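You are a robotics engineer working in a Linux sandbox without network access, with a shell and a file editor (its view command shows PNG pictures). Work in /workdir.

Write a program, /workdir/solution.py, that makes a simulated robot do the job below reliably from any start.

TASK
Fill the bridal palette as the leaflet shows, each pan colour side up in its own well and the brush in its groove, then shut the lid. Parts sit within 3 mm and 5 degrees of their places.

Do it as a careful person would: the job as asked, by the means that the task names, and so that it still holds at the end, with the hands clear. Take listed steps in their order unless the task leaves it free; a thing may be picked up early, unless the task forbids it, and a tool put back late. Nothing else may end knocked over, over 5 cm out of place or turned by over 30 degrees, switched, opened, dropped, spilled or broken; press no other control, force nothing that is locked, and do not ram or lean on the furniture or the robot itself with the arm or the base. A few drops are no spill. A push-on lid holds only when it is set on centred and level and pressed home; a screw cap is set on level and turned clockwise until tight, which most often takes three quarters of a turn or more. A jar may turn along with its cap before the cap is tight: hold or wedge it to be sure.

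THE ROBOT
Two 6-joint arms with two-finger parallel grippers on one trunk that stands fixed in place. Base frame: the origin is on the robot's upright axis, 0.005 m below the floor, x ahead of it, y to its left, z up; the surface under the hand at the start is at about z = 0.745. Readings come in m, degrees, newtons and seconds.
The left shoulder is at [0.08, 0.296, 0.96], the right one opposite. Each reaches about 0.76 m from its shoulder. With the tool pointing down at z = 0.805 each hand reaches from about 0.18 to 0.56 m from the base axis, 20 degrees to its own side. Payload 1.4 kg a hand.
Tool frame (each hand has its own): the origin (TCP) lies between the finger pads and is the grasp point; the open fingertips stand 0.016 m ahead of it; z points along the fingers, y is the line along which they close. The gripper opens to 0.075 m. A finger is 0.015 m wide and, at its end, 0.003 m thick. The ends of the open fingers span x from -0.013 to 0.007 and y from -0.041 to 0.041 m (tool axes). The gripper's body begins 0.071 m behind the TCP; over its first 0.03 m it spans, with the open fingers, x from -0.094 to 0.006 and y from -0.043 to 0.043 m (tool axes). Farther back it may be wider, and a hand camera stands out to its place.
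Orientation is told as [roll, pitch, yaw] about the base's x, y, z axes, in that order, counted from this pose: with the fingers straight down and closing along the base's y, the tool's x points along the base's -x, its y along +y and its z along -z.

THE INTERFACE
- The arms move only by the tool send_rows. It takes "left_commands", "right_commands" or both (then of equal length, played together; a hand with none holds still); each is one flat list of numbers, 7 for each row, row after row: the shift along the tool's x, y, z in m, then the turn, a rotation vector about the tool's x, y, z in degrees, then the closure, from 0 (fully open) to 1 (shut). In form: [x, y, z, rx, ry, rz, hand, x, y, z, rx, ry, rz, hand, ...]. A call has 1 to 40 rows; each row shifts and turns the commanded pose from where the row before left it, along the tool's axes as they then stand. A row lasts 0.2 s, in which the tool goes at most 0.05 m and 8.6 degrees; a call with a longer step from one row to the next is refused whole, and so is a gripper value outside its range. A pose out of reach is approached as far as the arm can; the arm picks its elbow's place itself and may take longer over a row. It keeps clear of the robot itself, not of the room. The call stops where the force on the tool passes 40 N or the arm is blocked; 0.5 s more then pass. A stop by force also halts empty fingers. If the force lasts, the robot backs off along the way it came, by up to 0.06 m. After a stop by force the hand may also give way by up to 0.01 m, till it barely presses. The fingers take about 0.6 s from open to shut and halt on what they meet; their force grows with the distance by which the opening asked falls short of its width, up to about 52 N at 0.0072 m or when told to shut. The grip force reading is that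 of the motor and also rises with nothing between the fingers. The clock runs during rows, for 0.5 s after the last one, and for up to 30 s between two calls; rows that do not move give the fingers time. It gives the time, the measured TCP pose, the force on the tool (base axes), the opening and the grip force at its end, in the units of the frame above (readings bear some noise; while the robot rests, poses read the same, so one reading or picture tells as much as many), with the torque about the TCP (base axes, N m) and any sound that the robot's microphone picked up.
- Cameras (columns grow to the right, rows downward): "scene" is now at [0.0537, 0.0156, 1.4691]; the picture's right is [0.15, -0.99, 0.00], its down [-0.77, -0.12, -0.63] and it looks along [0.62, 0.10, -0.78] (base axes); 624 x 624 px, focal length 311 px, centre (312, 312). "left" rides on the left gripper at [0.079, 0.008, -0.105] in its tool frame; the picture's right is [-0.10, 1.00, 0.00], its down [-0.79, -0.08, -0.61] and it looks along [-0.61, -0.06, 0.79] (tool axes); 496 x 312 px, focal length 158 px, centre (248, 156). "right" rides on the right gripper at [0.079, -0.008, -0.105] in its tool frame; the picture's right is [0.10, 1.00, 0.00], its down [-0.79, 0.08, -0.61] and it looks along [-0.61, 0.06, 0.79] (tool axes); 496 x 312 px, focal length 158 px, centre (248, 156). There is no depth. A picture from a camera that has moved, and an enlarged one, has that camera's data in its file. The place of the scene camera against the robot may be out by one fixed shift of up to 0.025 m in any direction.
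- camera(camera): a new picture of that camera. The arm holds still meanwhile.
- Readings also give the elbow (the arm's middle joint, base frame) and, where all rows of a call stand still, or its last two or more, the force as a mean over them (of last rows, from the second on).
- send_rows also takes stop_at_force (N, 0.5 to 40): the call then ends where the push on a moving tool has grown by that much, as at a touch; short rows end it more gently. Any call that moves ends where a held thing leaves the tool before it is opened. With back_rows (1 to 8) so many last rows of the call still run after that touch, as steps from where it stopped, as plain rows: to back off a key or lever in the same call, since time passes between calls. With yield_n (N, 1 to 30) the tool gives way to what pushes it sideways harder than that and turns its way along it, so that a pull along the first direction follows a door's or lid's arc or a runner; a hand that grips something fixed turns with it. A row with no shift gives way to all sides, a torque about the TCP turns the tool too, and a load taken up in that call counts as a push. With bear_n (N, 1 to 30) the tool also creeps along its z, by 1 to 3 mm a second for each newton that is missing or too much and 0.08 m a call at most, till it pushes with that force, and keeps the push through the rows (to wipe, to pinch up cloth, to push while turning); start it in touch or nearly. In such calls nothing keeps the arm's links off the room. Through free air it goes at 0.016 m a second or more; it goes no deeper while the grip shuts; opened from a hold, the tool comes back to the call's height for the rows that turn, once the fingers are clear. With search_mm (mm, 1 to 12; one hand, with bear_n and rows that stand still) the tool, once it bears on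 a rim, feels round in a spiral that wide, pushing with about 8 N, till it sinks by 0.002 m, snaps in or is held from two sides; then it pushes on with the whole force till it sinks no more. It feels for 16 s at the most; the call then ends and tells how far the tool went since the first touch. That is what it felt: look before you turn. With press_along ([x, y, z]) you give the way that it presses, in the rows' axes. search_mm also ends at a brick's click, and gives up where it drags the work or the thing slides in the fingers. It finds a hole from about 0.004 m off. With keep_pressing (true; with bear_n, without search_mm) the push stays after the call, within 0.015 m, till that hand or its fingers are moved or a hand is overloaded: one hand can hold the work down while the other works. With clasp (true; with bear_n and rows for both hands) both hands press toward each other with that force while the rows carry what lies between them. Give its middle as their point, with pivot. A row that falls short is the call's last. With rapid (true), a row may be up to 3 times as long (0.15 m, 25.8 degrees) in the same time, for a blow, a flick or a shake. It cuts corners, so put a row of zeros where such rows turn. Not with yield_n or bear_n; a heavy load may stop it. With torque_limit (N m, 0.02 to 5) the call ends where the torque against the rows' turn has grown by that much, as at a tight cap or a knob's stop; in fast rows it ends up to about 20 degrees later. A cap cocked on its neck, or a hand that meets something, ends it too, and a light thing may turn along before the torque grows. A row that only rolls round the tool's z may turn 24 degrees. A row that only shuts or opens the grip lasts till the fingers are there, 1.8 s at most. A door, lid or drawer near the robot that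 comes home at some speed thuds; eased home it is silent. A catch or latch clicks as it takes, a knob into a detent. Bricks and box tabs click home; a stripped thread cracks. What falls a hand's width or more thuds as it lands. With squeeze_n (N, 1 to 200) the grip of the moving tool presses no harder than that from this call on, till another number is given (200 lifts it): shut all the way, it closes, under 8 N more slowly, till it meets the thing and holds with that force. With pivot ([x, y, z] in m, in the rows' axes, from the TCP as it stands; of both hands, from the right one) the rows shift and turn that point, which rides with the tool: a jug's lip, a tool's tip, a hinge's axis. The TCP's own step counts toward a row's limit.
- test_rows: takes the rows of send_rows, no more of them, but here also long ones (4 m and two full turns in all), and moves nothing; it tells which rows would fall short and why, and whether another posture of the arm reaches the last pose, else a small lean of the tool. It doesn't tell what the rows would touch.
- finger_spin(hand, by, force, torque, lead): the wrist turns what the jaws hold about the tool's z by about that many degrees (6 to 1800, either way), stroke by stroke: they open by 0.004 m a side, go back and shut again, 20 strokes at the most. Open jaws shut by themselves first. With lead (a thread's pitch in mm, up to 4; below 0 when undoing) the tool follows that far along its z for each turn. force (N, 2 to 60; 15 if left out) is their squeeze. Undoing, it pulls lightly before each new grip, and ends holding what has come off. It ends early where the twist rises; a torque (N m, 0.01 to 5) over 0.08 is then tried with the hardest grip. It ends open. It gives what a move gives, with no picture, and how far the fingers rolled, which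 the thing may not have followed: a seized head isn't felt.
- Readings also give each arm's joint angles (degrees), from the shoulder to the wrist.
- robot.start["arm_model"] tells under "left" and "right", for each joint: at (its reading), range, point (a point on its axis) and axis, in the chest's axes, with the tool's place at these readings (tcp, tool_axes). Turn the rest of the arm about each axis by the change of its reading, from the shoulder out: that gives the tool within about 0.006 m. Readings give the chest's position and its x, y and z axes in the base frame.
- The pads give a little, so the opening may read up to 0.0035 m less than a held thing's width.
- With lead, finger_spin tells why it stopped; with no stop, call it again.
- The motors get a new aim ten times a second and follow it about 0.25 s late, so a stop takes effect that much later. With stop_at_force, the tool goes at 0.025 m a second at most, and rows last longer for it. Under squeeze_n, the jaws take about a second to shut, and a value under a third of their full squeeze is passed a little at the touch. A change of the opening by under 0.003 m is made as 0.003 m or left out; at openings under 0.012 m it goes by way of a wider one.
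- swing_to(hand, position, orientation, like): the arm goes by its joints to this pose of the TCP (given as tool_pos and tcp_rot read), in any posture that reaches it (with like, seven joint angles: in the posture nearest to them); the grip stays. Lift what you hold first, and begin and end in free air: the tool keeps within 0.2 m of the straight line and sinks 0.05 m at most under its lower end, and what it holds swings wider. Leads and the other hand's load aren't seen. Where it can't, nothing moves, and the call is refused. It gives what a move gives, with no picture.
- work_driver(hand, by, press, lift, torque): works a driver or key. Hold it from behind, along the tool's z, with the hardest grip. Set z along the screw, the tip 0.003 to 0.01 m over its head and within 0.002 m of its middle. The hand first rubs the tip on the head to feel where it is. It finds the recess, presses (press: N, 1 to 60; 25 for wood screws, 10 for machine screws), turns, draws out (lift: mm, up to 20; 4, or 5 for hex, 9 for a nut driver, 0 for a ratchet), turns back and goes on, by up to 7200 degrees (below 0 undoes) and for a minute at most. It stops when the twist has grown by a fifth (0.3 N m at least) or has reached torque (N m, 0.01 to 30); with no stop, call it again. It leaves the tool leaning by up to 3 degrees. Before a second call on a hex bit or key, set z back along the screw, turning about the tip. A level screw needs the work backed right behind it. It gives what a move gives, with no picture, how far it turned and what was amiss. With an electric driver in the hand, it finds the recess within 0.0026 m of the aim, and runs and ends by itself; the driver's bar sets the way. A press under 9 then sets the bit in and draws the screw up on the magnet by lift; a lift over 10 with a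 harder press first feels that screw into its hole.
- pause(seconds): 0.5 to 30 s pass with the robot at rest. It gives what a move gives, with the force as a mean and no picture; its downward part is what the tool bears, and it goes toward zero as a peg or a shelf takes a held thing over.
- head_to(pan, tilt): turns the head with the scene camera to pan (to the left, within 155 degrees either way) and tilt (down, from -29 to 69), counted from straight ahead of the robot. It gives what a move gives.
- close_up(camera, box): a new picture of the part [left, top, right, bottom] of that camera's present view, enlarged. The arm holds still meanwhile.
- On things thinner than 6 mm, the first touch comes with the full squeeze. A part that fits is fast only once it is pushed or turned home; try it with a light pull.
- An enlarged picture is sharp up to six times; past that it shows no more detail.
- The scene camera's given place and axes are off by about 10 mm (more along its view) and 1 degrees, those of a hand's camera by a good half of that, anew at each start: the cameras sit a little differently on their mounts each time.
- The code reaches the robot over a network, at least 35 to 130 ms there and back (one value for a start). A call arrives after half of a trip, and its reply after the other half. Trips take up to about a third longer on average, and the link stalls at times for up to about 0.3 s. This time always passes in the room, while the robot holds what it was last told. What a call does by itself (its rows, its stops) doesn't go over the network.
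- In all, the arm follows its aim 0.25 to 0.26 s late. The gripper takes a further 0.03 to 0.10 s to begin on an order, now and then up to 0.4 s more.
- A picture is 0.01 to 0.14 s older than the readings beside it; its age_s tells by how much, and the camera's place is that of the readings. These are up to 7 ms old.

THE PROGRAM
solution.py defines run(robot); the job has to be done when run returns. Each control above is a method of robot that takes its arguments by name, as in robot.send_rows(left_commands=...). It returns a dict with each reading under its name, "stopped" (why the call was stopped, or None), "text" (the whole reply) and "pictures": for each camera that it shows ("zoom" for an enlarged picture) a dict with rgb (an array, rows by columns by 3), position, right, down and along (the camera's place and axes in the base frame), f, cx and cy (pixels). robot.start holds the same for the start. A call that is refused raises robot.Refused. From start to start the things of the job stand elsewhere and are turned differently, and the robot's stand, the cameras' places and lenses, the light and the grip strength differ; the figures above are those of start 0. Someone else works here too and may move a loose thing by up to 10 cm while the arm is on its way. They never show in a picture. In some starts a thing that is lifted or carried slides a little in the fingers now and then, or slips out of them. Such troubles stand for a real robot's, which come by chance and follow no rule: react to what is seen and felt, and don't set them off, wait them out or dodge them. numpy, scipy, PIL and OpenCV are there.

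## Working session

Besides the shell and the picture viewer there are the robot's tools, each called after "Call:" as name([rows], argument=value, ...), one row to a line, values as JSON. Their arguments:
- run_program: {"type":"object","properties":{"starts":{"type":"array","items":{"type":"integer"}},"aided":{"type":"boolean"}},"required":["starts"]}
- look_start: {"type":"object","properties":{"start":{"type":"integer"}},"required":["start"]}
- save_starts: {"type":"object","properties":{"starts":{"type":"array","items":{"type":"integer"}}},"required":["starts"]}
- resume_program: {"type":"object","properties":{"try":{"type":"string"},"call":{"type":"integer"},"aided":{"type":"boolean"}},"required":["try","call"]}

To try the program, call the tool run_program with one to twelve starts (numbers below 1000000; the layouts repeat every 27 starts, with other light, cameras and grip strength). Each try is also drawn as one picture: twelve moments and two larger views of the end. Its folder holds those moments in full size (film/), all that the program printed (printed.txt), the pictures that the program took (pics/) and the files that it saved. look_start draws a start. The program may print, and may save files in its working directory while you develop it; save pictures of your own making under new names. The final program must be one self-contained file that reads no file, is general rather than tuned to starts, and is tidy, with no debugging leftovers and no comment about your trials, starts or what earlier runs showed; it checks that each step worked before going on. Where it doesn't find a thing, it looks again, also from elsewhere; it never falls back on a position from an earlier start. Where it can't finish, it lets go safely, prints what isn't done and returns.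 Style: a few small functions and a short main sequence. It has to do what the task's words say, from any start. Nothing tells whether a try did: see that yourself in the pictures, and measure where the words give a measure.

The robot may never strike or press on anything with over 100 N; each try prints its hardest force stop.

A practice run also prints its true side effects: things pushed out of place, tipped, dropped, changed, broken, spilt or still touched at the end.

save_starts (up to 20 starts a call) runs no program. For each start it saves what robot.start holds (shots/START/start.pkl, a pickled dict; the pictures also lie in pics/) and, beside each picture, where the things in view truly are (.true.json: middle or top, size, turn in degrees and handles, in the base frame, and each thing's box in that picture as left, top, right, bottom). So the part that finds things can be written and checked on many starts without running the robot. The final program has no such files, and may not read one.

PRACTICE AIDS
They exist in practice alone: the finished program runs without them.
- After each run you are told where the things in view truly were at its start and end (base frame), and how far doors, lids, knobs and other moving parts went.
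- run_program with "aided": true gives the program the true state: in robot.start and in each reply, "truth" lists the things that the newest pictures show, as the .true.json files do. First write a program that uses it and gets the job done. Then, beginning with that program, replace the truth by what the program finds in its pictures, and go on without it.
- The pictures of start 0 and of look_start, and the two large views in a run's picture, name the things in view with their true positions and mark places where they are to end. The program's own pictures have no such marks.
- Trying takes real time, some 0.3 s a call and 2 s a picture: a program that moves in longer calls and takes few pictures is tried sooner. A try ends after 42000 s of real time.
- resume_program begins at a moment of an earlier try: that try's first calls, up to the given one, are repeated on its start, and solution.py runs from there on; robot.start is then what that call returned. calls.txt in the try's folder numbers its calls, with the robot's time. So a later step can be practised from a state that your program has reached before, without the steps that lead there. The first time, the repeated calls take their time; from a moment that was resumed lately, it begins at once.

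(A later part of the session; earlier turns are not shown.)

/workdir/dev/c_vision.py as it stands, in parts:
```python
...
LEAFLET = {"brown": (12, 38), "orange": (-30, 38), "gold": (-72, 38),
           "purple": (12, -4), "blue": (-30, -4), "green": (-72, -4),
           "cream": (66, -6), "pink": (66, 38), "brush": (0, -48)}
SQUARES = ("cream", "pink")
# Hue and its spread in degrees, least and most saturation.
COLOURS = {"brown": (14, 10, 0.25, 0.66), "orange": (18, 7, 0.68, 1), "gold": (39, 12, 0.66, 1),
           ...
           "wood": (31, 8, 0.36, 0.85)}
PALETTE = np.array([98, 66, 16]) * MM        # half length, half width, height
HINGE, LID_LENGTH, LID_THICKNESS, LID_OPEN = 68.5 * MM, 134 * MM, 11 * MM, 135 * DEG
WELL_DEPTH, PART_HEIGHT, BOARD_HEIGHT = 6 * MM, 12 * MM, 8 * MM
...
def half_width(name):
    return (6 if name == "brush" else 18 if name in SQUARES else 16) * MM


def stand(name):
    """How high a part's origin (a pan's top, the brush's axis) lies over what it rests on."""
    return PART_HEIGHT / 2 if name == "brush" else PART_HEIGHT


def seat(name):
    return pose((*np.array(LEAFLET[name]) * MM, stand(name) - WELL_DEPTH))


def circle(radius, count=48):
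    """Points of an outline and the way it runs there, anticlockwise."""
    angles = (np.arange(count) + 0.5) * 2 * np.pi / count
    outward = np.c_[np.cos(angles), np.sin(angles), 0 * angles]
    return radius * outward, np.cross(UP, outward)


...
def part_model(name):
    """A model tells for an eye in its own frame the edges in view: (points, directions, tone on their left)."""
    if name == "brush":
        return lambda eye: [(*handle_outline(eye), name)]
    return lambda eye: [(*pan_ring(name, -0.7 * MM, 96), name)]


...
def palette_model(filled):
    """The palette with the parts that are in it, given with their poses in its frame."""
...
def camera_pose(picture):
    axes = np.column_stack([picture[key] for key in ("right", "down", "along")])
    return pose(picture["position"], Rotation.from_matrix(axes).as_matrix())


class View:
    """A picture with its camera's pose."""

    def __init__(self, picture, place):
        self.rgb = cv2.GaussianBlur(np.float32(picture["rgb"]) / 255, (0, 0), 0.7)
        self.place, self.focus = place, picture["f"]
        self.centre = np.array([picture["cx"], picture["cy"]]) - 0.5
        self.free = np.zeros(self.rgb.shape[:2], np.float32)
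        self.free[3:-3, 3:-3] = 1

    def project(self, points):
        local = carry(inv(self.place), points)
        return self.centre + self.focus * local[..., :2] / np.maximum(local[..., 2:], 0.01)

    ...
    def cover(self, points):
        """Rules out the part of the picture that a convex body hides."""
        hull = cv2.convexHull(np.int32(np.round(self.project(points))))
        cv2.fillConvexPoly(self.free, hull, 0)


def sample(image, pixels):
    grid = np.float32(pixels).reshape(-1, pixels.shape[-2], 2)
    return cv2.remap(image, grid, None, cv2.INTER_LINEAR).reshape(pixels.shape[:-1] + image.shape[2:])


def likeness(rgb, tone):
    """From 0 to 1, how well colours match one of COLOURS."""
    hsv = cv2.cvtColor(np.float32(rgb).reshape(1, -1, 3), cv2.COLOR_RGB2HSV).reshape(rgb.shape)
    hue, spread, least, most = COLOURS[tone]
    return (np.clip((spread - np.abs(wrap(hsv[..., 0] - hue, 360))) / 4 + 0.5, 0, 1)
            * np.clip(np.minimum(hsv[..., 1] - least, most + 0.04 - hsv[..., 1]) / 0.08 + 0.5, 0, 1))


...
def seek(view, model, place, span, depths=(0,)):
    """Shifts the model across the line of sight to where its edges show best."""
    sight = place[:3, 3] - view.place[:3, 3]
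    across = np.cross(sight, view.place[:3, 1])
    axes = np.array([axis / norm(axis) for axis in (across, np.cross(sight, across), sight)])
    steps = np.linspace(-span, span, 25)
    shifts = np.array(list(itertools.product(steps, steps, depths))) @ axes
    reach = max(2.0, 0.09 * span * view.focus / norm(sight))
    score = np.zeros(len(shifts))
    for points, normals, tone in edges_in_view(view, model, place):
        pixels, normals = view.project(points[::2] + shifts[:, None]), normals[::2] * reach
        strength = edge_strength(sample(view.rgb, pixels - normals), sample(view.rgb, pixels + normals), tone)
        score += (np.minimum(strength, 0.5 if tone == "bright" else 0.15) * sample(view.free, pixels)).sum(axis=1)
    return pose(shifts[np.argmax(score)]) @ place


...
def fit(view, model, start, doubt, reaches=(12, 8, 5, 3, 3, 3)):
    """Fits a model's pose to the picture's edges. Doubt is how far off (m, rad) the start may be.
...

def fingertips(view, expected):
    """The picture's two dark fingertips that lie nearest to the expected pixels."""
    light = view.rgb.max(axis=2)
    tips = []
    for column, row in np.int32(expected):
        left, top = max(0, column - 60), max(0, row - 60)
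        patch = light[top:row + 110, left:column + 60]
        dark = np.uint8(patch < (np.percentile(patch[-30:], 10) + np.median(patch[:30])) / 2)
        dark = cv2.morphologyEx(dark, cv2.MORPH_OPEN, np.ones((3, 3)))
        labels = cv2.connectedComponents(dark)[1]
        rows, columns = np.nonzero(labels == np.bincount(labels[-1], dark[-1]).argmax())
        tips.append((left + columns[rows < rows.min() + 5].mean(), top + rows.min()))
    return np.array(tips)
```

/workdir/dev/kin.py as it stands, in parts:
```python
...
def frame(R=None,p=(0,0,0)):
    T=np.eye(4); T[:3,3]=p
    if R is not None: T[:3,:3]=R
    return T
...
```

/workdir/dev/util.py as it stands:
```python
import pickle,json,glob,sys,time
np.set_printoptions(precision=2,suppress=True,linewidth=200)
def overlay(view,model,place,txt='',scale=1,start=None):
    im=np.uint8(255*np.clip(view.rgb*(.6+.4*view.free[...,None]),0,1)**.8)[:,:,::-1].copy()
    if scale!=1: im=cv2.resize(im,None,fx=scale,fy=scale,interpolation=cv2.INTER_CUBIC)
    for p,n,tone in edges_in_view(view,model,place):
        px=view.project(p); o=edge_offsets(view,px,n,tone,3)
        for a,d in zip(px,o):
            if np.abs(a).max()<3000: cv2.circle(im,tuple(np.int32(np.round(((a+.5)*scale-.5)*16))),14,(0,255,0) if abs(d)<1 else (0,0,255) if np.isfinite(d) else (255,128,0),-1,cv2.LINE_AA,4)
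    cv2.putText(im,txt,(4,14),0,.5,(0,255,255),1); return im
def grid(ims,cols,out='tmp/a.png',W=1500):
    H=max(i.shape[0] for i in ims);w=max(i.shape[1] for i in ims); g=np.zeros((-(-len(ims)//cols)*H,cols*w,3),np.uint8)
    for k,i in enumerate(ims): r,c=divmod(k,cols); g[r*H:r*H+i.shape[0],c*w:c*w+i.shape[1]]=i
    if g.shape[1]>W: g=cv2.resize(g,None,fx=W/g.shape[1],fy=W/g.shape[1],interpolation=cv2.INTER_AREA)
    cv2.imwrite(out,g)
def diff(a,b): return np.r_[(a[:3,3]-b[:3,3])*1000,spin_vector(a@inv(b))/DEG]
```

View /workdir/tmp/a.png

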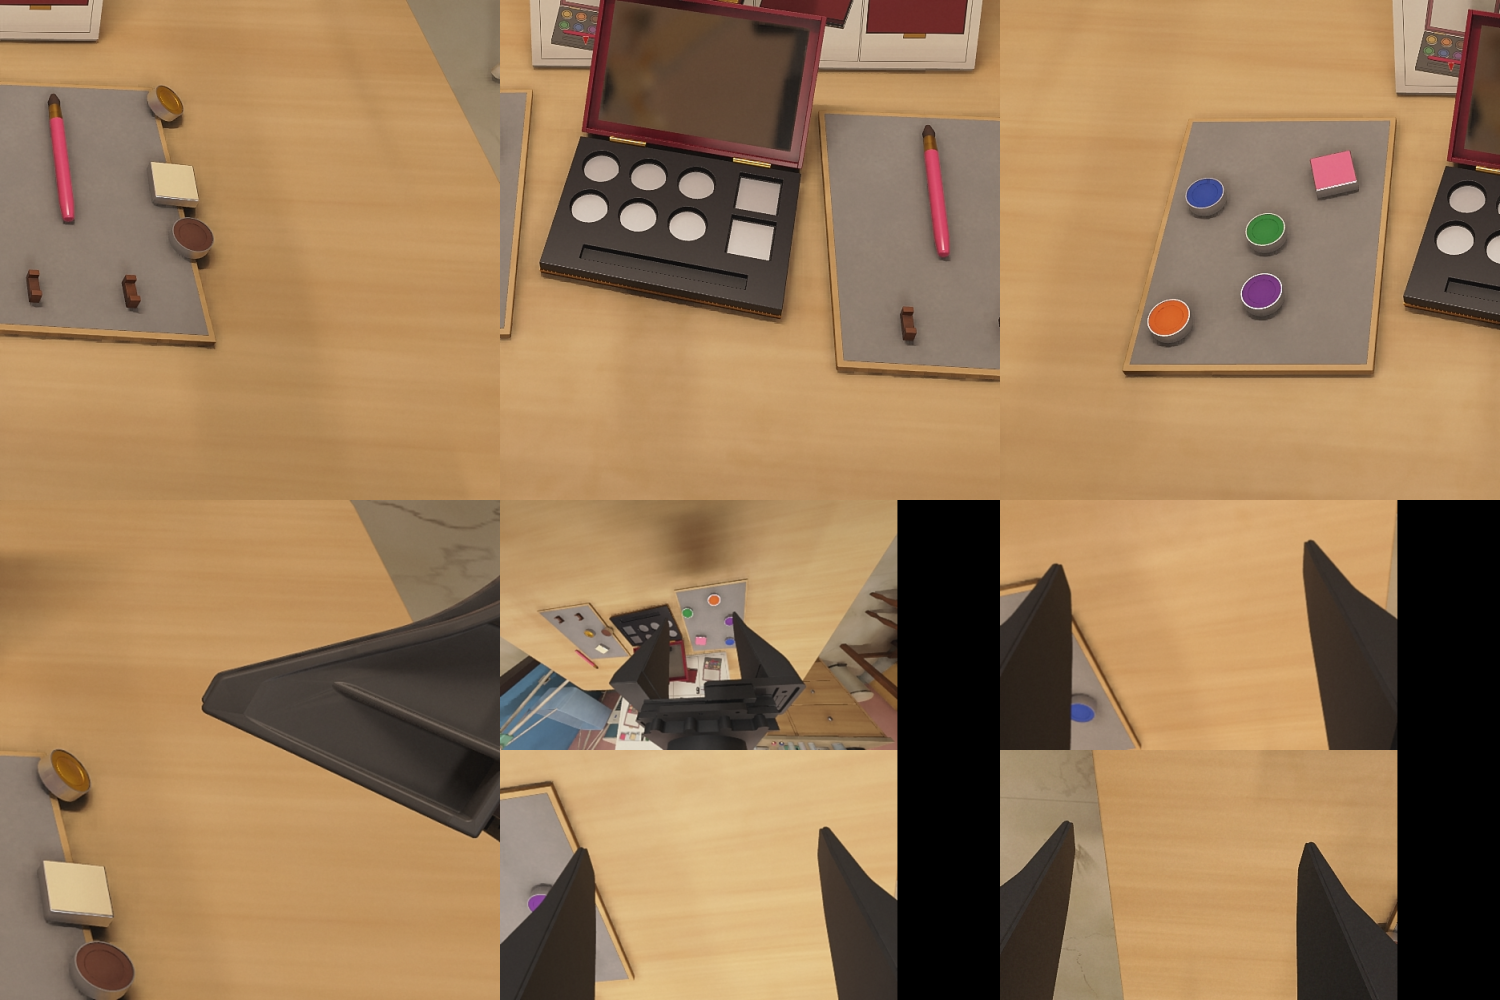

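```bash
cd /workdir && cat > tmp/t3.py <<'E'
for f in ('a_geom','b_arm','c_vision','util'): exec(open(f'dev/{f}.py').read())
names='gold orange brown green blue purple pink cream brush'.split()
S={}; W=[]
for n in range(27):
    st=pickle.load(open(f'shots/{n}/start.pkl','rb')); c=st['pictures']['scene']; v=View(c,camera_pose(c))
    g=np.stack(np.meshgrid(np.arange(.27,.6,.01),np.arange(-.5,.5,.01),[.745],indexing='ij'),-1)[:,:,0]
    m=sample(v.rgb,v.project(g)); wood=np.median(m[likeness(m,'wood')>.5],axis=0); W.append(wood)
    rgb=np.float32(c['rgb'])/255*np.float32([.76,.58,.36]/wood)
    th=json.load(open(f'shots/{n}/pics/000_scene.true.json'))['things']
    for t in th:
        if t['name'].endswith(' pan') or t['name'].endswith('w brush') or t['name']=='brush board':
            b=t['box']; px=rgb[(b[1]+b[3])//2-1,(b[0]+b[2])//2]
            if t['name'].endswith(' pan'): px=np.median(rgb[(b[1]+b[3])//2-3:(b[1]+b[3])//2+2,(b[0]+b[2])//2-2:(b[0]+b[2])//2+3].reshape(-1,3),axis=0)
            h=cv2.cvtColor(px.reshape(1,1,3),cv2.COLOR_RGB2HSV)[0,0]
            k={'blusher pan':'pink','highlighter pan':'cream','eyeshadow brush':'brush','brush board':'board'}.get(t['name']) or max(names[:6],key=lambda k:likeness(px[None],k)[0]+1e-3*(k=='green'))
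            S.setdefault(k,[]).append(h)
W=np.float32(W); print(cv2.cvtColor(W[None],cv2.COLOR_RGB2HSV)[0].T)
for k,v in S.items():
    v=np.array(v); print(k,len(v),*np.percentile(v,[0,10,50,90,100],axis=0).T)
E
python3 tmp/t3.py; head -c 1500 tmp/all.txt
```

```text
0 [8.9, 51.3] 311.3 157.5 157.5 [0.3076, 0.246, 0.9607] [0.2982, -0.4056, 0.9576]
     bridal palette [0.478, 0.057, 0.753] [0.196, 0.132, 0.016] -78.0 0 
     eyeshadow pan [0.494, -0.151, 0.759] [0.032, 0.032, 0.012] 118.0 0 
     eyeshadow pan [0.377, 0.271, 0.759] [0.032, 0.032, 0.012] -7.0 0 
     eyeshadow pan [0.489, -0.086, 0.759] [0.032, 0.032, 0.012] 84.0 0 
     eyeshadow pan [0.417, 0.196, 0.759] [0.032, 0.032, 0.012] 32.0 0 
     eyeshadow pan [0.535, 0.327, 0.759] [0.032, 0.032, 0.012] -83.0 0 
     eyeshadow pan [0.448, 0.319, 0.759] [0.032, 0.032, 0.012] 84.0 0 
     blusher pan [0.529, 0.23, 0.759] [0.036, 0.036, 0.012] 84.0 0 
     highlighter pan [0.574, -0.149, 0.759] [0.036, 0.036, 0.012] -55.0 0 
     eyeshadow brush [0.658, -0.27, 0.751] [0.132, 0.012, 0.012] 9.0 105 
     pan board [0.466, 0.274, 0.749] [0.19, 0.25, 0.008] -83.0 0 
     palette lid [0.6, 0.083, 0.803] None None None 135.0
     brush board [0.52, -0.173, 0.755] [0.19, 0.25, 0.021] -83.0 0 
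1 [8.9, 61.8] 276.2 157.5 157.5 [0.2877, 0.2732, 0.9978] [0.3779, -0.4356, 0.9501]
     bridal palette [0.464, 0.073, 0.74] [0.196, 0.132, 0.016] -90.0 0 
     eyeshadow pan [0.422, -0.1, 0.746] [0.032, 0.032, 0.012] 166.0 0 
     eyeshadow pan [0.455, 0.299, 0.746] [0.032, 0.032, 0.012] -177.0 0 
     eyeshadow pan [0.49, -0.154, 0.746] [0.032, 0.032, 0.012] -165.0 0 
     eyeshadow pan [0.396, 0.267, 0.746] [0.032, 0.032, 0.012] -49.0 0 
     eyeshadow pan [0.565, 0.248, 0.746] [0.032, 0.032, 0.012]Traceback (most recent call last):
  File "/workdir/tmp/t3.py", line 12, in <module>
    b=t['box']; px=rgb[(b[1]+b[3])//2-1,(b[0]+b[2])//2]
      ~^^^^^^^
KeyError: 'box'
```

```bash
cd /workdir && sed -i "s/    for t in th:/    for t in [t for t in th if 'box' in t]:/" tmp/t3.py && python3 tmp/t3.py; grep -E "bridal|w brush" tmp/all.txt | awk '{print $3,$4,$9}' | paste - - | nl -v0
```

```text
[[31.26 33.63 33.37 33.65 29.65 32.86 31.85 34.76 33.25 33.88 30.8  31.42 34.12 32.28 34.69 31.52 31.27 29.55 32.13 32.61 29.47 31.65 34.13 34.09 33.46 34.09 30.85]
 [ 0.49  0.5   0.48  0.5   0.55  0.52  0.49  0.43  0.49  0.45  0.51  0.48  0.52  0.44  0.45  0.47  0.51  0.52  0.49  0.49  0.53  0.47  0.46  0.48  0.42  0.46  0.52]
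 [ 0.84  0.71  0.72  0.71  0.83  0.67  0.77  0.67  0.82  0.75  0.66  0.75  0.65  0.84  0.65  0.81  0.74  0.73  0.73  0.7   0.76  0.77  0.76  0.7   0.83  0.69  0.81]]
gold 21 [33.15 35.13 36.61 39.39 40.07] [0.67 0.75 0.85 0.87 0.88] [0.51 0.66 0.71 0.83 0.85]
orange 26 [17.95 18.61 19.73 21.78 22.95] [0.78 0.79 0.8  0.81 0.82] [0.82 0.83 0.86 0.9  0.94]
brown 23 [16.56 16.87 18.   19.2  20.01] [0.52 0.54 0.55 0.58 0.59] [0.36 0.37 0.4  0.44 0.45]
green 23 [ 44.45 110.54 112.61 114.65 116.18] [0.22 0.53 0.54 0.55 0.56] [0.19 0.48 0.51 0.53 0.57]
blue 25 [227.73 229.2  230.25 231.3  233.08] [0.4  0.44 0.53 0.54 0.56] [0.46 0.49 0.53 0.56 0.62]
purple 23 [297.28 298.81 301.13 307.08 308.35] [0.48 0.49 0.5  0.51 0.52] [0.46 0.46 0.48 0.5  0.52]
pink 25 [350.99 351.38 352.21 354.44 355.73] [0.47 0.48 0.53 0.57 0.58] [0.82 0.88 0.91 0.93 0.95]
cream 22 [34.1  34.95 38.01 40.65 41.39] [0.33 0.36 0.37 0.4  0.41] [0.84 0.85 0.9  0.94 0.96]
brush 25 [  2.45  15.94 354.29 357.62 359.74] [0.17 0.48 0.55 0.58 0.61] [0.18 0.71 0.81 0.95 0.97]
board 27 [ 23.47  27.41  30.34  33.26 354.37] [0.24 0.24 0.27 0.43 0.85] [0.13 0.17 0.52 0.58 0.84]
     0	[0.478, 0.057, -78.0	[0.658, -0.27, 9.0
     1	[0.464, 0.073, -90.0	[0.514, -0.274, 171.0
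     2	[0.55, -0.003, -88.0	[0.537, -0.215, 87.0
     3	[0.455, -0.103, -80.0	[0.391, -0.326, -48.0
     4	[0.464, -0.093, -96.0	[0.417, -0.253, 146.0
     5	[0.506, 0.077, -80.0	[0.381, -0.168, 90.0
     6	[0.547, -0.046, 3.0	[0.421, -0.202, 32.0
     7	[0.516, 0.018, -89.0	[0.477, -0.128, -20.0
     8	[0.487, 0.01, -89.0	[0.452, -0.282, -174.0
     9	[0.464, -0.075, -94.0	[0.404, -0.25, 53.0
    10	[0.514, -0.112, -87.0	[0.493, -0.45, -3.0
    11	[0.528, 0.018, -90.0	[0.683, -0.334, -164.0
    12	[0.488, -0.147, -102.0	[0.525, -0.4, -12.0
    13	[0.476, -0.097, -100.0	[0.606, -0.335, 83.0
    14	[0.474, -0.1, -78.0	[0.531, -0.321, 7.0
    15	[0.487, -0.141, -100.0	[0.42, -0.46, -135.0
    16	[0.516, -0.091, -92.0	[0.501, -0.408, 61.0
    17	[0.492, -0.164, -93.0	[0.411, -0.389, 20.0
    18	[0.514, 0.031, -96.0	[0.568, -0.186, 1.0
    19	[0.483, -0.03, -91.0	[0.442, -0.156, -3.0
    20	[0.492, 0.047, -90.0	[0.459, -0.18, -84.0
    21	[0.486, -0.013, -85.0	[0.633, -0.231, -4.0
    22	[0.531, -0.164, 109.0	[0.451, -0.392, -88.0
    23	[0.481, 0.065, -79.0	[0.499, -0.225, -123.0
    24	[0.486, -0.006, -83.0	[0.33, -0.171, -125.0
    25	[0.498, -0.045, -91.0	[0.403, -0.241, 147.0
    26	[0.47, 0.031, -81.0	[0.437, -0.088, -179.0
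```

```bash
cd /workdir && cp -r dev dev_old && cat > dev/a_geom.py <<'E'
"""Fills the bridal palette as its leaflet shows and shuts the lid.

The scene camera finds the things. Each grip and each fit is then steered by the hand's own camera,
which measures the part against the fingers and against its well. Lengths are in m, poses are 4x4.
"""
import itertools

import cv2
import numpy as np
from numpy.linalg import inv, norm
from scipy.spatial.transform import Rotation

MM = 0.001
DEG = np.pi / 180
UP = np.array([0.0, 0.0, 1.0])
DOWNWARD = np.diag([-1.0, 1.0, -1.0])


class Trouble(Exception):
    """A step did not work and has to be begun anew."""


# ---------------------------------------------------------------- poses

def pose(point=(0, 0, 0), axes=None):
    result = np.eye(4)
    result[:3, 3] = point
    if axes is not None:
        result[:3, :3] = axes
    return result


def spin(vector):
    return cv2.Rodrigues(np.asarray(vector, float))[0]


def spin_vector(axes):
    return Rotation.from_matrix(axes[:3, :3]).as_rotvec()


def level(point, yaw):
    return pose(point, spin(UP * yaw))


def heading(place):
    return np.arctan2(-place[0, 1], place[1, 1])


def slope(place):
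    return np.arccos(np.clip(place[2, 2], -1, 1))


def wrap(angle, period=2 * np.pi):
    return (angle + period / 2) % period - period / 2


def carry(place, points):
    """Points given in the frame of a pose, or of each of many poses, as they lie outside it."""
    shift = place[..., None, :3, 3] if place.ndim > 2 else place[:3, 3]
    return np.asarray(points) @ np.swapaxes(place[..., :3, :3], -1, -2) + shift


def lattice(*axes):
    return np.array(list(itertools.product(*axes)), float)


def raised(place, height):
    return pose(UP * height) @ place


def blend(start, end, share):
    turn = spin(spin_vector(end[:3, :3] @ start[:3, :3].T) * share)
    return pose(start[:3, 3] + share * (end[:3, 3] - start[:3, 3]), turn @ start[:3, :3])


def step_count(start, end, stride, turn):
    step = inv(start) @ end
    return int(max(norm(step[:3, 3]) / stride, norm(spin_vector(step)) / turn)) + 1


def hand_pose(point, yaw, lean, bank=0.0):
    """Fingers at a point, leaning from straight down toward the direction yaw, and sideways by bank."""
    return pose(point, spin(UP * yaw) @ spin([bank, 0, 0]) @ spin([0, -lean, 0]) @ DOWNWARD)

E
python3 - <<'E'
import re
s=open('/workdir/dev/c_vision.py').read()
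a=s.index('# Hue and its spread'); b=s.index('PALETTE = ')
s=s[:a]+'''# Hue and its spread in degrees, least and most saturation, in a picture that is balanced on the table's wood.
WOOD = np.array([0.76, 0.58, 0.36])
COLOURS = {"brown": (15, 10, 0.3, 0.68), "orange": (19, 8, 0.68, 1), "gold": (38, 10, 0.7, 1),
           "purple": (300, 24, 0.3, 1), "blue": (230, 22, 0.28, 1), "green": (115, 30, 0.3, 1),
           "cream": (39, 12, 0.2, 0.45), "pink": (351, 13, 0.33, 0.8), "brush": (352, 13, 0.4, 1),
           "wood": (32, 9, 0.38, 0.85), "felt": (25, 40, 0.05, 0.36)}
'''+s[b:]
s=s.replace('''    def __init__(self, picture, place):
        self.rgb = cv2.GaussianBlur(np.float32(picture["rgb"]) / 255, (0, 0), 0.7)''','''    def __init__(self, picture, place, gains=1.0):
        self.rgb = cv2.GaussianBlur(np.float32(np.asarray(picture["rgb"]) / 255 * gains), (0, 0), 0.7)''')
s=s.replace('shifts = np.array(list(itertools.product(steps, steps, depths))) @ axes','shifts = lattice(steps, steps, depths) @ axes')
s=s.replace('''def sample(image, pixels):''','''class Camera:
    def __init__(self, robot, name):
        self.robot, self.name = robot, name
        self.whole = robot.start["pictures"][name]
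        colours = View(self.whole, pose()).rgb
        rows, columns = colours.shape[:2]
        colours = colours[rows // 3:, :] if name == "scene" else colours[:rows // 2, columns // 5:-columns // 5]
        self.gains = WOOD / np.median(colours[likeness(colours, "wood") > 0.5], axis=0)

    def view(self, place, points):
        """A new picture, enlarged to the points, with the camera at that pose."""
        pixels = View(self.whole, place).project(points)
        size = np.array(np.shape(self.whole["rgb"])[1::-1])
        low, high = np.clip([pixels.min(axis=0), pixels.max(axis=0)], 0, size)
        half = size / 2 * np.clip(np.max((high - low) / size), 1 / 7, 0.95)
        middle = np.clip((low + high) / 2, half, size - half)
        box = [int(value) for value in (*(middle - half), *(middle + half))]
        return View(self.robot.close_up(camera=self.name, box=box)["pictures"]["zoom"], place, self.gains)


def sample(image, pixels):''')
s=s[:s.index('def fingertips')]+'''def fingertips(view):
    """The pixels of the two dark fingertips that rise from the picture's lower edge."""
    dark = np.uint8(view.rgb.max(axis=2) < 0.6 * np.percentile(view.rgb.max(axis=2), 70))
    solid = cv2.morphologyEx(dark, cv2.MORPH_OPEN, disc(4))
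    labels = cv2.connectedComponents(solid)[1]
    tips = []
    for half in np.array_split(labels[-1], 2):
        finger = np.uint8(labels == np.bincount(half, half > 0).argmax())
        rows, columns = np.nonzero(cv2.dilate(finger, disc(8)) & dark)
        tips.append((columns[rows < rows.min() + 4].mean(), rows.min()))
    return np.array(tips)

'''
s=s.replace('''def likeness(rgb, tone):''','''def disc(radius):
    return cv2.getStructuringElement(cv2.MORPH_ELLIPSE, (2 * radius + 1, 2 * radius + 1))


def likeness(rgb, tone):''')
s=s.replace('''def circle(radius''','''def symmetries(name):
    count = 1 if name == "brush" else 4 if name in SQUARES else 36
    return np.array([level((0, 0, 0), 2 * np.pi * k / count) for k in range(count)])


def body(name, margin=0.0):
    """Points whose hull is the part."""
    if name == "brush":
        return lattice((-1, 1), (-1, 1), (-1, 1)) * (np.array([66, 6, 6]) * MM + margin)
    half = half_width(name) + margin
    top = lattice((-half, half), (-half, half), (0,)) if name in SQUARES else circle(half, 16)[0]
    return np.vstack([top, top - UP * PART_HEIGHT])


def base_body(margin=0.0):
    return lattice((-1, 1), (-1, 1), (-1, 0)) * (PALETTE + (margin, margin, 0))


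def lid_pose(angle):
    """The lid in the palette's frame: its origin is on the hinge, and when shut it lies along -y."""
    return pose((0, HINGE, 0), spin([-angle, 0, 0]))


def lid_body(margin=0.0):
    return lattice((-PALETTE[0] - margin, PALETTE[0] + margin), (0, -LID_LENGTH - margin), (0, LID_THICKNESS + margin))


def circle(radius''',1)
open('/workdir/dev/c_vision.py','w').write(s)
E
rm dev/b_arm.py; cat > dev/d_arm.py <<'E'

# ---------------------------------------------------------------- arms

SIDES = {"left": 1, "right": -1}
TIP = pose((6 * MM, 0, 16 * MM))            # the fingertips in the tool frame; hand poses refer to them
WIDEST = 75 * MM
WRIST_TO_TIP = TIP[:3, 3] + (0.044, 0, 0.1662)
UPPER_ARM, FOREARM, ELBOW_KINK, WRIST = 0.264, np.hypot(0.245, 0.06), np.arctan2(0.06, 0.245), 0.0741
JOINT_RANGE = np.array([[-100, -40, 30, -80, -75, -112], [100, 100, 160, 84, 75, 112]]) * DEG
PLAY = np.array([0.38, 1.5, 0.85, 0.75, 0.72, 0.65]) * DEG     # how far friction lets each joint trail its aim
SAG = np.array([0, 0.28, 0.1, 0, 0, 0]) * DEG


def arm_root(side):
    return np.array([0.06, 0.3 * SIDES[side], 0.96])


def forward(side, joints):
    """The hand pose for these joint angles."""
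    pitches = np.cumsum(joints[1:4]) - (0, ELBOW_KINK, 0)
    links = np.array([UPPER_ARM, FOREARM, WRIST])
    swing = spin(UP * joints[0])
    wrist = swing @ (0.02 + links @ np.sin(pitches), 0, links @ np.cos(pitches))
    axes = swing @ spin([0, pitches[2], 0]) @ spin([joints[4], 0, 0]) @ spin(UP * joints[5])
    return pose(arm_root(side) + wrist + axes @ WRIST_TO_TIP, axes)


def inverse(side, hands):
    """The joint angles for one hand pose or many; out of reach the elbow comes out straight."""
    x, y, z = np.moveaxis(hands[..., :3, 3] - hands[..., :3, :3] @ WRIST_TO_TIP - arm_root(side), -1, 0)
    swing = np.arctan2(y, x)
    cos, sin = np.cos(swing)[..., None], np.sin(swing)[..., None]
    outward, sideways = cos * hands[..., 0, :] + sin * hands[..., 1, :], cos * hands[..., 1, :] - sin * hands[..., 0, :]
    pitch = np.arctan2(outward[..., 2], hands[..., 2, 2]) % (2 * np.pi)
    out, up = np.hypot(x, y) - 0.02 - WRIST * np.sin(pitch), z - WRIST * np.cos(pitch)
    bend = np.arccos(np.clip((out ** 2 + up ** 2 - UPPER_ARM ** 2 - FOREARM ** 2) / (2 * UPPER_ARM * FOREARM), -1, 1))
    shoulder = np.arctan2(out, up) - np.arctan2(FOREARM * np.sin(bend), UPPER_ARM + FOREARM * np.cos(bend))
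    elbow = bend + ELBOW_KINK
    return np.stack([swing, shoulder, elbow, pitch - shoulder - elbow, -np.arcsin(np.clip(sideways[..., 2], -1, 1)),
                     np.arctan2(sideways[..., 0], sideways[..., 1])], axis=-1)


def finger_points(opening, heights):
    """Corners of both fingers' cross-sections at these distances behind the tips, in the hand's frame."""
    return np.array([[(x, side * (opening / 2 + y), -height) for height in heights
                      for x in np.linspace(0, -14 * MM - 0.8 * height, 3) for y in (0, 3 * MM + 0.28 * height)]
                     for side in (-1, 1)])


BULK = np.vstack([lattice((-100, -50, 0), (-50, 0, 50), (-87,)), lattice((90,), (-24, 0, 24), (-108,)),
                  lattice((104,), (-24, 0, 24), (-126,))]) * MM      # corners of the gripper's body and its camera


class Arm:
    """One arm as its motors read it, driven so as to make up for the friction of its joints."""

    def __init__(self, robot, side):
        self.robot, self.side = robot, side
        self.note(robot.start)
        self.aim = self.joints.copy()
        self.aim_known = False
        self.trend = np.zeros(6)
        self.closure = 0.0

    def note(self, reply):
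        self.reply = reply
        axes = Rotation.from_euler("xyz", reply[self.side + "_tcp_rot"], degrees=True).as_matrix() @ DOWNWARD
        self.read = pose(reply[self.side + "_tool_pos"], axes) @ TIP
        self.joints = inverse(self.side, self.read)
        self.opening = reply[self.side + "_opening"]

    def send(self, aims, **options):
        """Plays rows through these sets of joint aims."""
        tools = [forward(self.side, aim) @ inv(TIP) for aim in [self.aim, *aims]]
        rows = []
        for before, after in zip(tools, tools[1:]):
            count = step_count(before, after, 0.048, 8.3 * DEG)
            for k in range(count):
                step = inv(blend(before, after, k / count)) @ blend(before, after, (k + 1) / count)
                rows += [float(value) for value in (*step[:3, 3], *spin_vector(step) / DEG, self.closure)]
        self.aim = aims[-1].copy()
        for first in range(0, len(rows), 280):
            self.note(self.robot.send_rows(**{self.side + "_commands": rows[first:first + 280]}, **options))
            if self.reply["stopped"] or "bear_n" in options:
                self.aim, self.aim_known = self.joints - SAG, False
            if self.reply["stopped"] and "search_mm" not in options:
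                raise Trouble(f"the {self.side} arm was stopped: {self.reply['stopped']}")

    def drive(self, targets, stride, **options):
        """Goes in straight lines through the targets, each joint led by as much as it trails."""
        here, joints, aims = self.read, self.joints, []
        for target in targets:
            count = step_count(here, target, stride, 6 * DEG)
            shares = np.arange(1, count + 1) / count
            if target is targets[-1]:
                shares = np.r_[shares[:-1], 1 - np.array([0.4, 0.12, 0]) / count]
            for share in shares:
                step = inverse(self.side, blend(here, target, share)) - joints
                joints = joints + step
                self.trend = np.clip(self.trend + np.clip(step / (0.03 * DEG), -1, 1), -1, 1)
                aims.append(joints + self.trend * PLAY - SAG)
            here = target
        self.send(aims + aims[-1:], **options)

    def renew_aim(self):
        """In free air, makes the motors' aim known again after a stop or a press has shifted it."""
        if not self.aim_known:
            tool = self.read @ inv(TIP)
            self.aim, self.aim_known, self.trend = self.joints.copy(), True, np.zeros(6)
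            angles = Rotation.from_matrix(tool[:3, :3] @ DOWNWARD).as_euler("xyz", degrees=True)
            self.note(self.robot.swing_to(hand=self.side, position=tool[:3, 3].tolist(), orientation=angles.tolist()))

    def spread(self, opening):
        """Sets the opening for the next move."""
        self.closure = float(np.clip(1 - opening / WIDEST, 0, 1))

    def work_fingers(self, opening, **options):
        self.spread(opening)
        self.send([self.aim] * 3, **options)


class Hand(Arm):
    """An arm with its camera. Its poses are told in the scene camera's world, to which each look ties it."""

    def __init__(self, robot, side):
        super().__init__(robot, side)
        self.camera = Camera(robot, side)
        self.mount = inv(self.read) @ camera_pose(self.camera.whole)
        self.shift, self.twist = pose(), pose()
        self.holding = None

    @property
    def place(self):
        return self.shift @ self.read @ self.twist

    def correct(self, place):
        self.shift = pose(place[:3, 3] - self.read[:3, 3])
        self.twist = pose(axes=self.read[:3, :3].T @ place[:3, :3])

    def as_read(self, places):
        return inv(self.shift) @ places @ inv(self.twist)

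    def strain(self, places):
        """A cost of poses that grows as a joint nears the end of its range."""
        joints = inverse(self.side, self.as_read(places))
        leeway = np.minimum(joints - JOINT_RANGE[0], JOINT_RANGE[1] - joints).min(axis=-1)
        return np.exp(1 - leeway / (8 * DEG)) + 0.2 * joints[..., 5] ** 2 + 100 * (leeway < -5 * DEG)

    def go(self, *places, stride=0.03, **options):
        self.drive([self.as_read(place) for place in places], stride, **options)

    def press(self, force, rows, **options):
        """Creeps straight down until it bears with that force."""
        self.send([self.aim] * rows, bear_n=force, press_along=(-self.place[2, :3]).tolist(), **options)

    def park(self):
        height = 0.92
        rest = hand_pose((0.25, 0.48 * SIDES[self.side], height), 0, 0)
        if norm((rest - self.read)[:3, 3]) > 0.03:
            self.drive([raised(self.read, max(0, height - 0.02 - self.read[2, 3])), rest], 0.04)
        self.renew_aim()

    def look(self, points):
        view = self.camera.view(self.place @ self.mount, points)
        for finger in finger_points(self.opening - 1 * MM, (-1 * MM, 70 * MM)):
            view.cover(carry(self.place, finger))
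        return view

    def sight_fingers(self):
        """Finds where the camera sits on its mount, from where it sees the open fingertips."""
        for _ in range(5):
            tips = np.array([(0, side * (self.opening / 2 + 1.2 * MM), 0) for side in (-1, 1)])
            view = self.camera.view(self.mount, tips * 1.6)
            rays = np.c_[(fingertips(view) - view.centre) / view.focus, (1, 1)] @ self.mount[:3, :3].T
            across = [np.eye(3) - np.outer(ray, ray) / (ray @ ray) for ray in rays]
            eye = np.linalg.solve(sum(across), across[0] @ tips[0] + across[1] @ tips[1])
            if norm(across[0] @ (eye - tips[0])) < 1.2 * MM and norm(eye - self.mount[:3, 3]) < 25 * MM:
                self.mount[:3, 3] = eye
                return
            self.go(pose((0, -0.04 * SIDES[self.side], -0.01)) @ self.place)

E
cat > dev/e_scene.py <<'E'

# ---------------------------------------------------------------- the table from above

CELL = 2 * MM
MAP_X, MAP_Y = np.arange(0.1, 0.8, CELL), np.arange(-0.62, 0.62, CELL)
MARGINS = (1, 2, 4, 8)                      # in cells: the widenings of the height map that a pose is tried against


def cells(points):
    """The map's column and row for points on the table."""
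    return (points[..., 1::-1] - (MAP_Y[0], MAP_X[0])) / CELL


def cell_point(index, height):
    row, column = np.unravel_index(index, (len(MAP_X), len(MAP_Y)))
    return np.array([MAP_X[row], MAP_Y[column], height])


def lookup(layer, points):
    columns, rows = np.moveaxis(np.int32(np.round(cells(points))), -1, 0)
    return layer[np.clip(rows, 0, len(MAP_X) - 1), np.clip(columns, 0, len(MAP_Y) - 1)]


def paint(layer, pixels, value):
    return cv2.fillConvexPoly(layer, cv2.convexHull(np.int32(np.round(pixels))), value)


def from_above(views, height):
    """The views' colours on the map's cells at that height, and where any of them shows the cell."""
    points = np.stack(np.broadcast_arrays(MAP_X[:, None], MAP_Y, height), axis=-1)
    colours, shown = np.zeros(points.shape, np.float32), np.zeros(points.shape[:2], bool)
    for view in views:
        pixels = view.project(points)
        free = sample(view.free, pixels) > 0.9
        colours[free] = sample(view.rgb, pixels)[free]
        shown |= free
    return colours, shown


def matches(layer, shapes, yaws, height, count):
    """The level poses at which a layer best matches the shapes, given as (points, weight) and painted in turn."""
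    reach = int(max(norm(points[:, :2], axis=1).max() for points, _ in shapes) / CELL) + 1
    scores = []
    for yaw in yaws:
        kernel = np.zeros((2 * reach + 1, 2 * reach + 1), np.float32)
        for points, weight in shapes:
            paint(kernel, carry(level((0, 0, 0), yaw), points)[:, 1::-1] / CELL + reach, weight)
        scores.append(cv2.filter2D(np.float32(layer), -1, kernel / kernel[kernel > 0].sum(), borderType=cv2.BORDER_CONSTANT))
    scores, found = np.array(scores), []
    for _ in range(count):
        turn, index = divmod(np.argmax(scores), layer.size)
        found.append((level(cell_point(index, height), yaws[turn]), scores.max()))
        row, column = np.unravel_index(index, layer.shape)
        scores[np.abs(wrap(yaws - yaws[turn])) < np.pi / 2, max(0, row - 12):row + 13, max(0, column - 12):column + 13] = -1
    return found


def tilted(place, angle):
    """The pose itself, and tipped by that angle to six sides."""
    return [place] + [place @ pose(axes=spin(axis * angle)) for axis in circle(1, 6)[0]]


def is_seated(name, inside, distance=2.5 * MM):
    """Whether a part with this pose in the palette's frame lies at its place."""
    error = inv(seat(name)) @ inside
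    if name == "brush":
        return norm(error[:3, 3]) < distance + 1 * MM and error[0, 0] > np.cos(2.5 * DEG)
    turned = name in SQUARES and abs(wrap(heading(error), np.pi / 2)) > 5 * DEG
    return norm(error[:3, 3]) < distance and slope(error) < 5 * DEG and not turned


class Scene:
    """What the scene camera last showed: the palette, the parts, and how high everything else stands."""

    def __init__(self, robot):
        self.robot = robot
        self.camera = Camera(robot, "scene")
        self.eye = camera_pose(self.camera.whole)
        self.table, self.levelled = 0.745, False
        self.palette, self.lid = None, LID_OPEN
        self.parts, self.filled = {}, {}

    def look(self, points):
        return self.camera.view(self.eye, points)

    def survey(self, other_views=()):
        views = [self.look(lattice((0.2, 0.76), (0.02 * -side, 0.58 * side), (self.table,))) for side in (-1, 1)]
        self.find_palette(views)
        for view in views:
            view.place = self.eye
        views = [*views, *other_views]
        for view in views:
            view.cover(carry(self.palette @ lid_pose(self.lid), lid_body(4 * MM)))
        self.parts = {name: self.palette @ inside for name, inside in self.filled.items()}
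        colours, _ = from_above(views, self.table + 16 * MM)
        for name in LEAFLET:
            if name not in self.filled:
                self.find_part(name, views, colours)
        self.map_ground(views[:2])

    def find_palette(self, views):
        colours, shown = from_above(views, self.table + PALETTE[2])
        dark = np.clip((0.42 - colours.max(axis=2)) / 0.12, -1, 1) * shown
        wells = [(carry(seat(name), body(name, -2 * MM)), -1.5) for name in list(LEAFLET)[:-1]]
        shapes = [(base_body(14 * MM) - (0, 14 * MM, 0), -1), (base_body(), 1), *wells]
        model = palette_model(self.filled)
        for guess, _ in matches(dark, shapes, np.arange(0, 360, 4) * DEG, self.table + PALETTE[2], 3):
            view = self.look(carry(guess, base_body(25 * MM)))
            guess = seek(view, model, guess, 10 * MM, (0,) if self.levelled else np.linspace(-0.04, 0.04, 5))
            place, quality = fit(view, model, guess, (0.03, 0.1))
            if quality > 0.55:
                break
        else:
            raise Trouble("the palette is not to be seen")
        self.filled = {}
        for name in LEAFLET:
            inside, quality = self.fit_on(view, name, place @ seat(name), 8 * DEG)
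            if quality > 0.6 and is_seated(name, inv(place) @ inside):
                self.filled[name] = inv(place) @ inside
        if not self.levelled:
            self.eye = level(place[:3, 3], heading(place)) @ inv(place) @ self.eye
            self.table, self.levelled = place[2, 3] - PALETTE[2], True
        self.palette = level(self.along_sight(self.eye, place, self.table + PALETTE[2])[:3, 3], heading(place))

    @staticmethod
    def along_sight(eye, place, height):
        """The pose moved along the line of sight to that height."""
        sight = place[:3, 3] - eye[:3, 3]
        return pose(sight * (height - place[2, 3]) / sight[2]) @ place

    def fit_on(self, view, name, guess, tilt):
        """Fits a part that lies about as high as guessed and may be tilted by about that much."""
        starts = [guess] if name == "brush" or not tilt else tilted(guess, tilt)
        fits = [fit(view, part_model(name), start, (4 * MM, 0.2), (8, 5, 3, 3, 3)) for start in starts]
        place, quality = max(fits, key=lambda result: result[1] - 0.1 * slope(result[0]))
        return self.along_sight(view.place, place, guess[2, 3]), quality

    def find_part(self, name, views, colours):
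        yaws = np.arange(0, 180, 4) if name == "brush" else np.arange(0, 90, 10) if name in SQUARES else np.zeros(1)
        shapes = [(body(name, 7 * MM), -0.7), (body(name), 1)]
        if name == "brush":
            shapes = [(points * (0.77, 1, 1), weight) for points, weight in shapes]
        best = 0.8
        for guess, score in matches(likeness(colours, name), shapes, yaws * DEG, self.table + 16 * MM, 3):
            if score < 0.15:
                continue
            if name == "brush":
                guess = self.point_brush(guess, colours)
            view = max(views, key=lambda view: sample(view.free, view.project(carry(guess, body(name)))).sum())
            place, quality = self.fit_on(view, name, guess, 22 * DEG)
            if quality + score > best:
                self.parts[name], best = place, quality + score

    @staticmethod
    def point_brush(handle, colours):
        """The brush's pose from that of its handle: the dark bristles lie beyond one end of it."""
        ways = [handle @ level((0, 0, 0), yaw) @ pose((15 * MM, 0, 0)) for yaw in (0, np.pi)]
        head = lattice(np.arange(40, 64, 2), (-9, 0, 9), (0,)).reshape(-1, 3, 3) * MM
        blues = [sample(colours, cells(carry(way, head)))[..., 2] + 0.02 for way in ways]
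        return ways[np.argmin([np.median(blue[:, 1] / blue[:, ::2].max(axis=1)) for blue in blues])]

    def map_ground(self, views):
        """Maps the boards, and whatever else is neither bare table, palette nor part."""
        for view in views:
            view.cover(carry(self.palette, base_body(4 * MM)))
            for name, place in self.parts.items():
                view.cover(carry(place, body(name, 4 * MM)))
        colours, shown = from_above(views, self.table + BOARD_HEIGHT)
        light = colours.max(axis=2)
        felt = np.uint8((likeness(colours, "felt") > 0.5) & (light > 0.3))
        boards = np.zeros_like(felt)
        solid = cv2.morphologyEx(felt, cv2.MORPH_OPEN, disc(2))
        for outline in cv2.findContours(solid, cv2.RETR_EXTERNAL, cv2.CHAIN_APPROX_SIMPLE)[0]:
            paint(boards, outline, 1)
        boards = cv2.dilate(boards & (felt | ~shown), disc(2))
        other = np.uint8(shown & (felt == 0) & ((likeness(colours, "wood") < 0.5) | (light < 0.25)))
        other = cv2.morphologyEx(other, cv2.MORPH_OPEN, np.ones((3, 3)))
        self.ground = np.float32(self.table + np.maximum(boards * BOARD_HEIGHT, other * 21 * MM))
        for name, place in self.parts.items():
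            if name not in self.filled:
                under = carry(place, body(name, -4 * MM))
                on_palette = np.all(np.abs(carry(inv(self.palette), place[:3, 3])[:2]) < PALETTE[:2])
                floor = PALETTE[2] if on_palette else BOARD_HEIGHT * min(1, 2 * lookup(boards, under).mean())
                floor = max(floor, half_width(name) * np.sin(slope(place)))
                self.parts[name] = self.along_sight(self.eye, place, self.table + floor + stand(name))

    def relief(self, without=None):
        """Height maps of all things but one, widened by each of MARGINS."""
        hulls = [carry(place, body(name)) for name, place in self.parts.items()
                 if name != without and not (without == "palette" and name in self.filled)]
        if without != "palette":
            lid = self.palette @ lid_pose(self.lid)
            hulls.append(carry(self.palette, base_body()))
            hulls += [carry(lid, (lid_body() - (0, k * LID_LENGTH, 0)) / (1, 20, 1)) for k in range(20)]
        heights = self.ground.copy()
        for hull in hulls:
            heights = np.maximum(heights, paint(np.zeros_like(heights), cells(hull), hull[:, 2].max()))
        return [cv2.dilate(heights, disc(margin)) for margin in MARGINS]

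E
cat > tmp/t4.py <<'E'
for f in ('a_geom','c_vision','d_arm','e_scene','util'): exec(open(f'dev/{f}.py').read())
class Fake:
    def __init__(s,n): s.start=pickle.load(open(f'shots/{n}/start.pkl','rb'))
    def close_up(s,camera,box):
        c=dict(s.start['pictures'][camera]); k=624/(box[2]-box[0])
        c['rgb']=cv2.resize(c['rgb'][box[1]:box[3],box[0]:box[2]],None,fx=k,fy=k,interpolation=cv2.INTER_CUBIC); c['f']*=k; c['cx']=(c['cx']-box[0])*k; c['cy']=(c['cy']-box[1])*k
        return {'pictures':{'zoom':c}}
ims=[]
for n in map(int,sys.argv[1:]):
    s=Scene(Fake(n)); t=time.time()
    try: s.survey()
    except Trouble as e: print(n,e); continue
    print(n,s.palette[:3,3],heading(s.palette)/DEG,s.table,list(s.parts),time.time()-t)
    ims.append(mapim(s,[View(s.camera.whole,s.eye,s.camera.gains)]))
grid(ims,1)
E
cat >> dev/util.py <<'E'
def mapim(s,views):
    im=np.uint8(255*np.clip(from_above(views,s.table+.016)[0],0,1))[:,:,::-1].copy()
    for k,p in s.parts.items():
        cv2.polylines(im,[cv2.convexHull(np.int32(np.round(cells(carry(p,body(k))))))],True,(0,255,0))
        if k=='brush': cv2.circle(im,tuple(np.int32(cells(carry(p,[.07,0,0])))),3,(0,0,255),-1)
    cv2.polylines(im,[cv2.convexHull(np.int32(cells(carry(s.palette,base_body()))))],True,(0,255,0))
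    h=cv2.cvtColor(np.uint8(np.clip((s.relief()[0]-s.table)*7000,0,255)),cv2.COLOR_GRAY2BGR)
    im=np.hstack([im[::-1,::-1],h[::-1,::-1]]).copy()
    for k,p in s.parts.items():
        c=cells(p[:3,3]); cv2.putText(im,f'{k[:3]}{slope(p)/DEG:.0f}',(int(2*len(MAP_Y)-c[0]-12),int(len(MAP_X)-c[1])),0,.33,(0,255,255))
    return im
E
rm -f tmp/a.png; python3 tmp/t4.py 18 22 10 6
```

```text
18 the palette is not to be seen
22 the palette is not to be seen
10 the palette is not to be seen
6 the palette is not to be seenTraceback (most recent call last):
  File "/workdir/tmp/t4.py", line 15, in <module>
    grid(ims,1)
    ~~~~^^^^^^^
  File "<string>", line 12, in grid
ValueError: max() iterable argument is empty
```

```bash
cd /workdir && cat > tmp/t5.py <<'E'
src=open('tmp/t4.py').read().split('ims=[]')[0]; exec(src)
ims=[]; _fit=fit
def fit(v,m,st,*a):
    X,q=_fit(v,m,st,*a); ims.append(overlay(v,m,X,f'{q:.2f}')); print(st[:3,3],heading(st)/DEG,X[:3,3],q); return X,q
for n in (18,):
    s=Scene(Fake(n))
    try: s.survey()
    except Trouble as e: print(e)
grid(ims[:3],3,W=1000)
E
rm -f tmp/a.png; python3 tmp/t5.py
```

```text
[0.51 0.02 0.78] -96.0 [0.51 0.02 0.78] 0.112
[ 0.5  -0.02  0.78] -96.0 [ 0.51 -0.02  0.78] 0.0610079575596817
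[0.51 0.06 0.78] -96.0 [0.51 0.06 0.78] 0.08042895442359249
the palette is not to be seen
```

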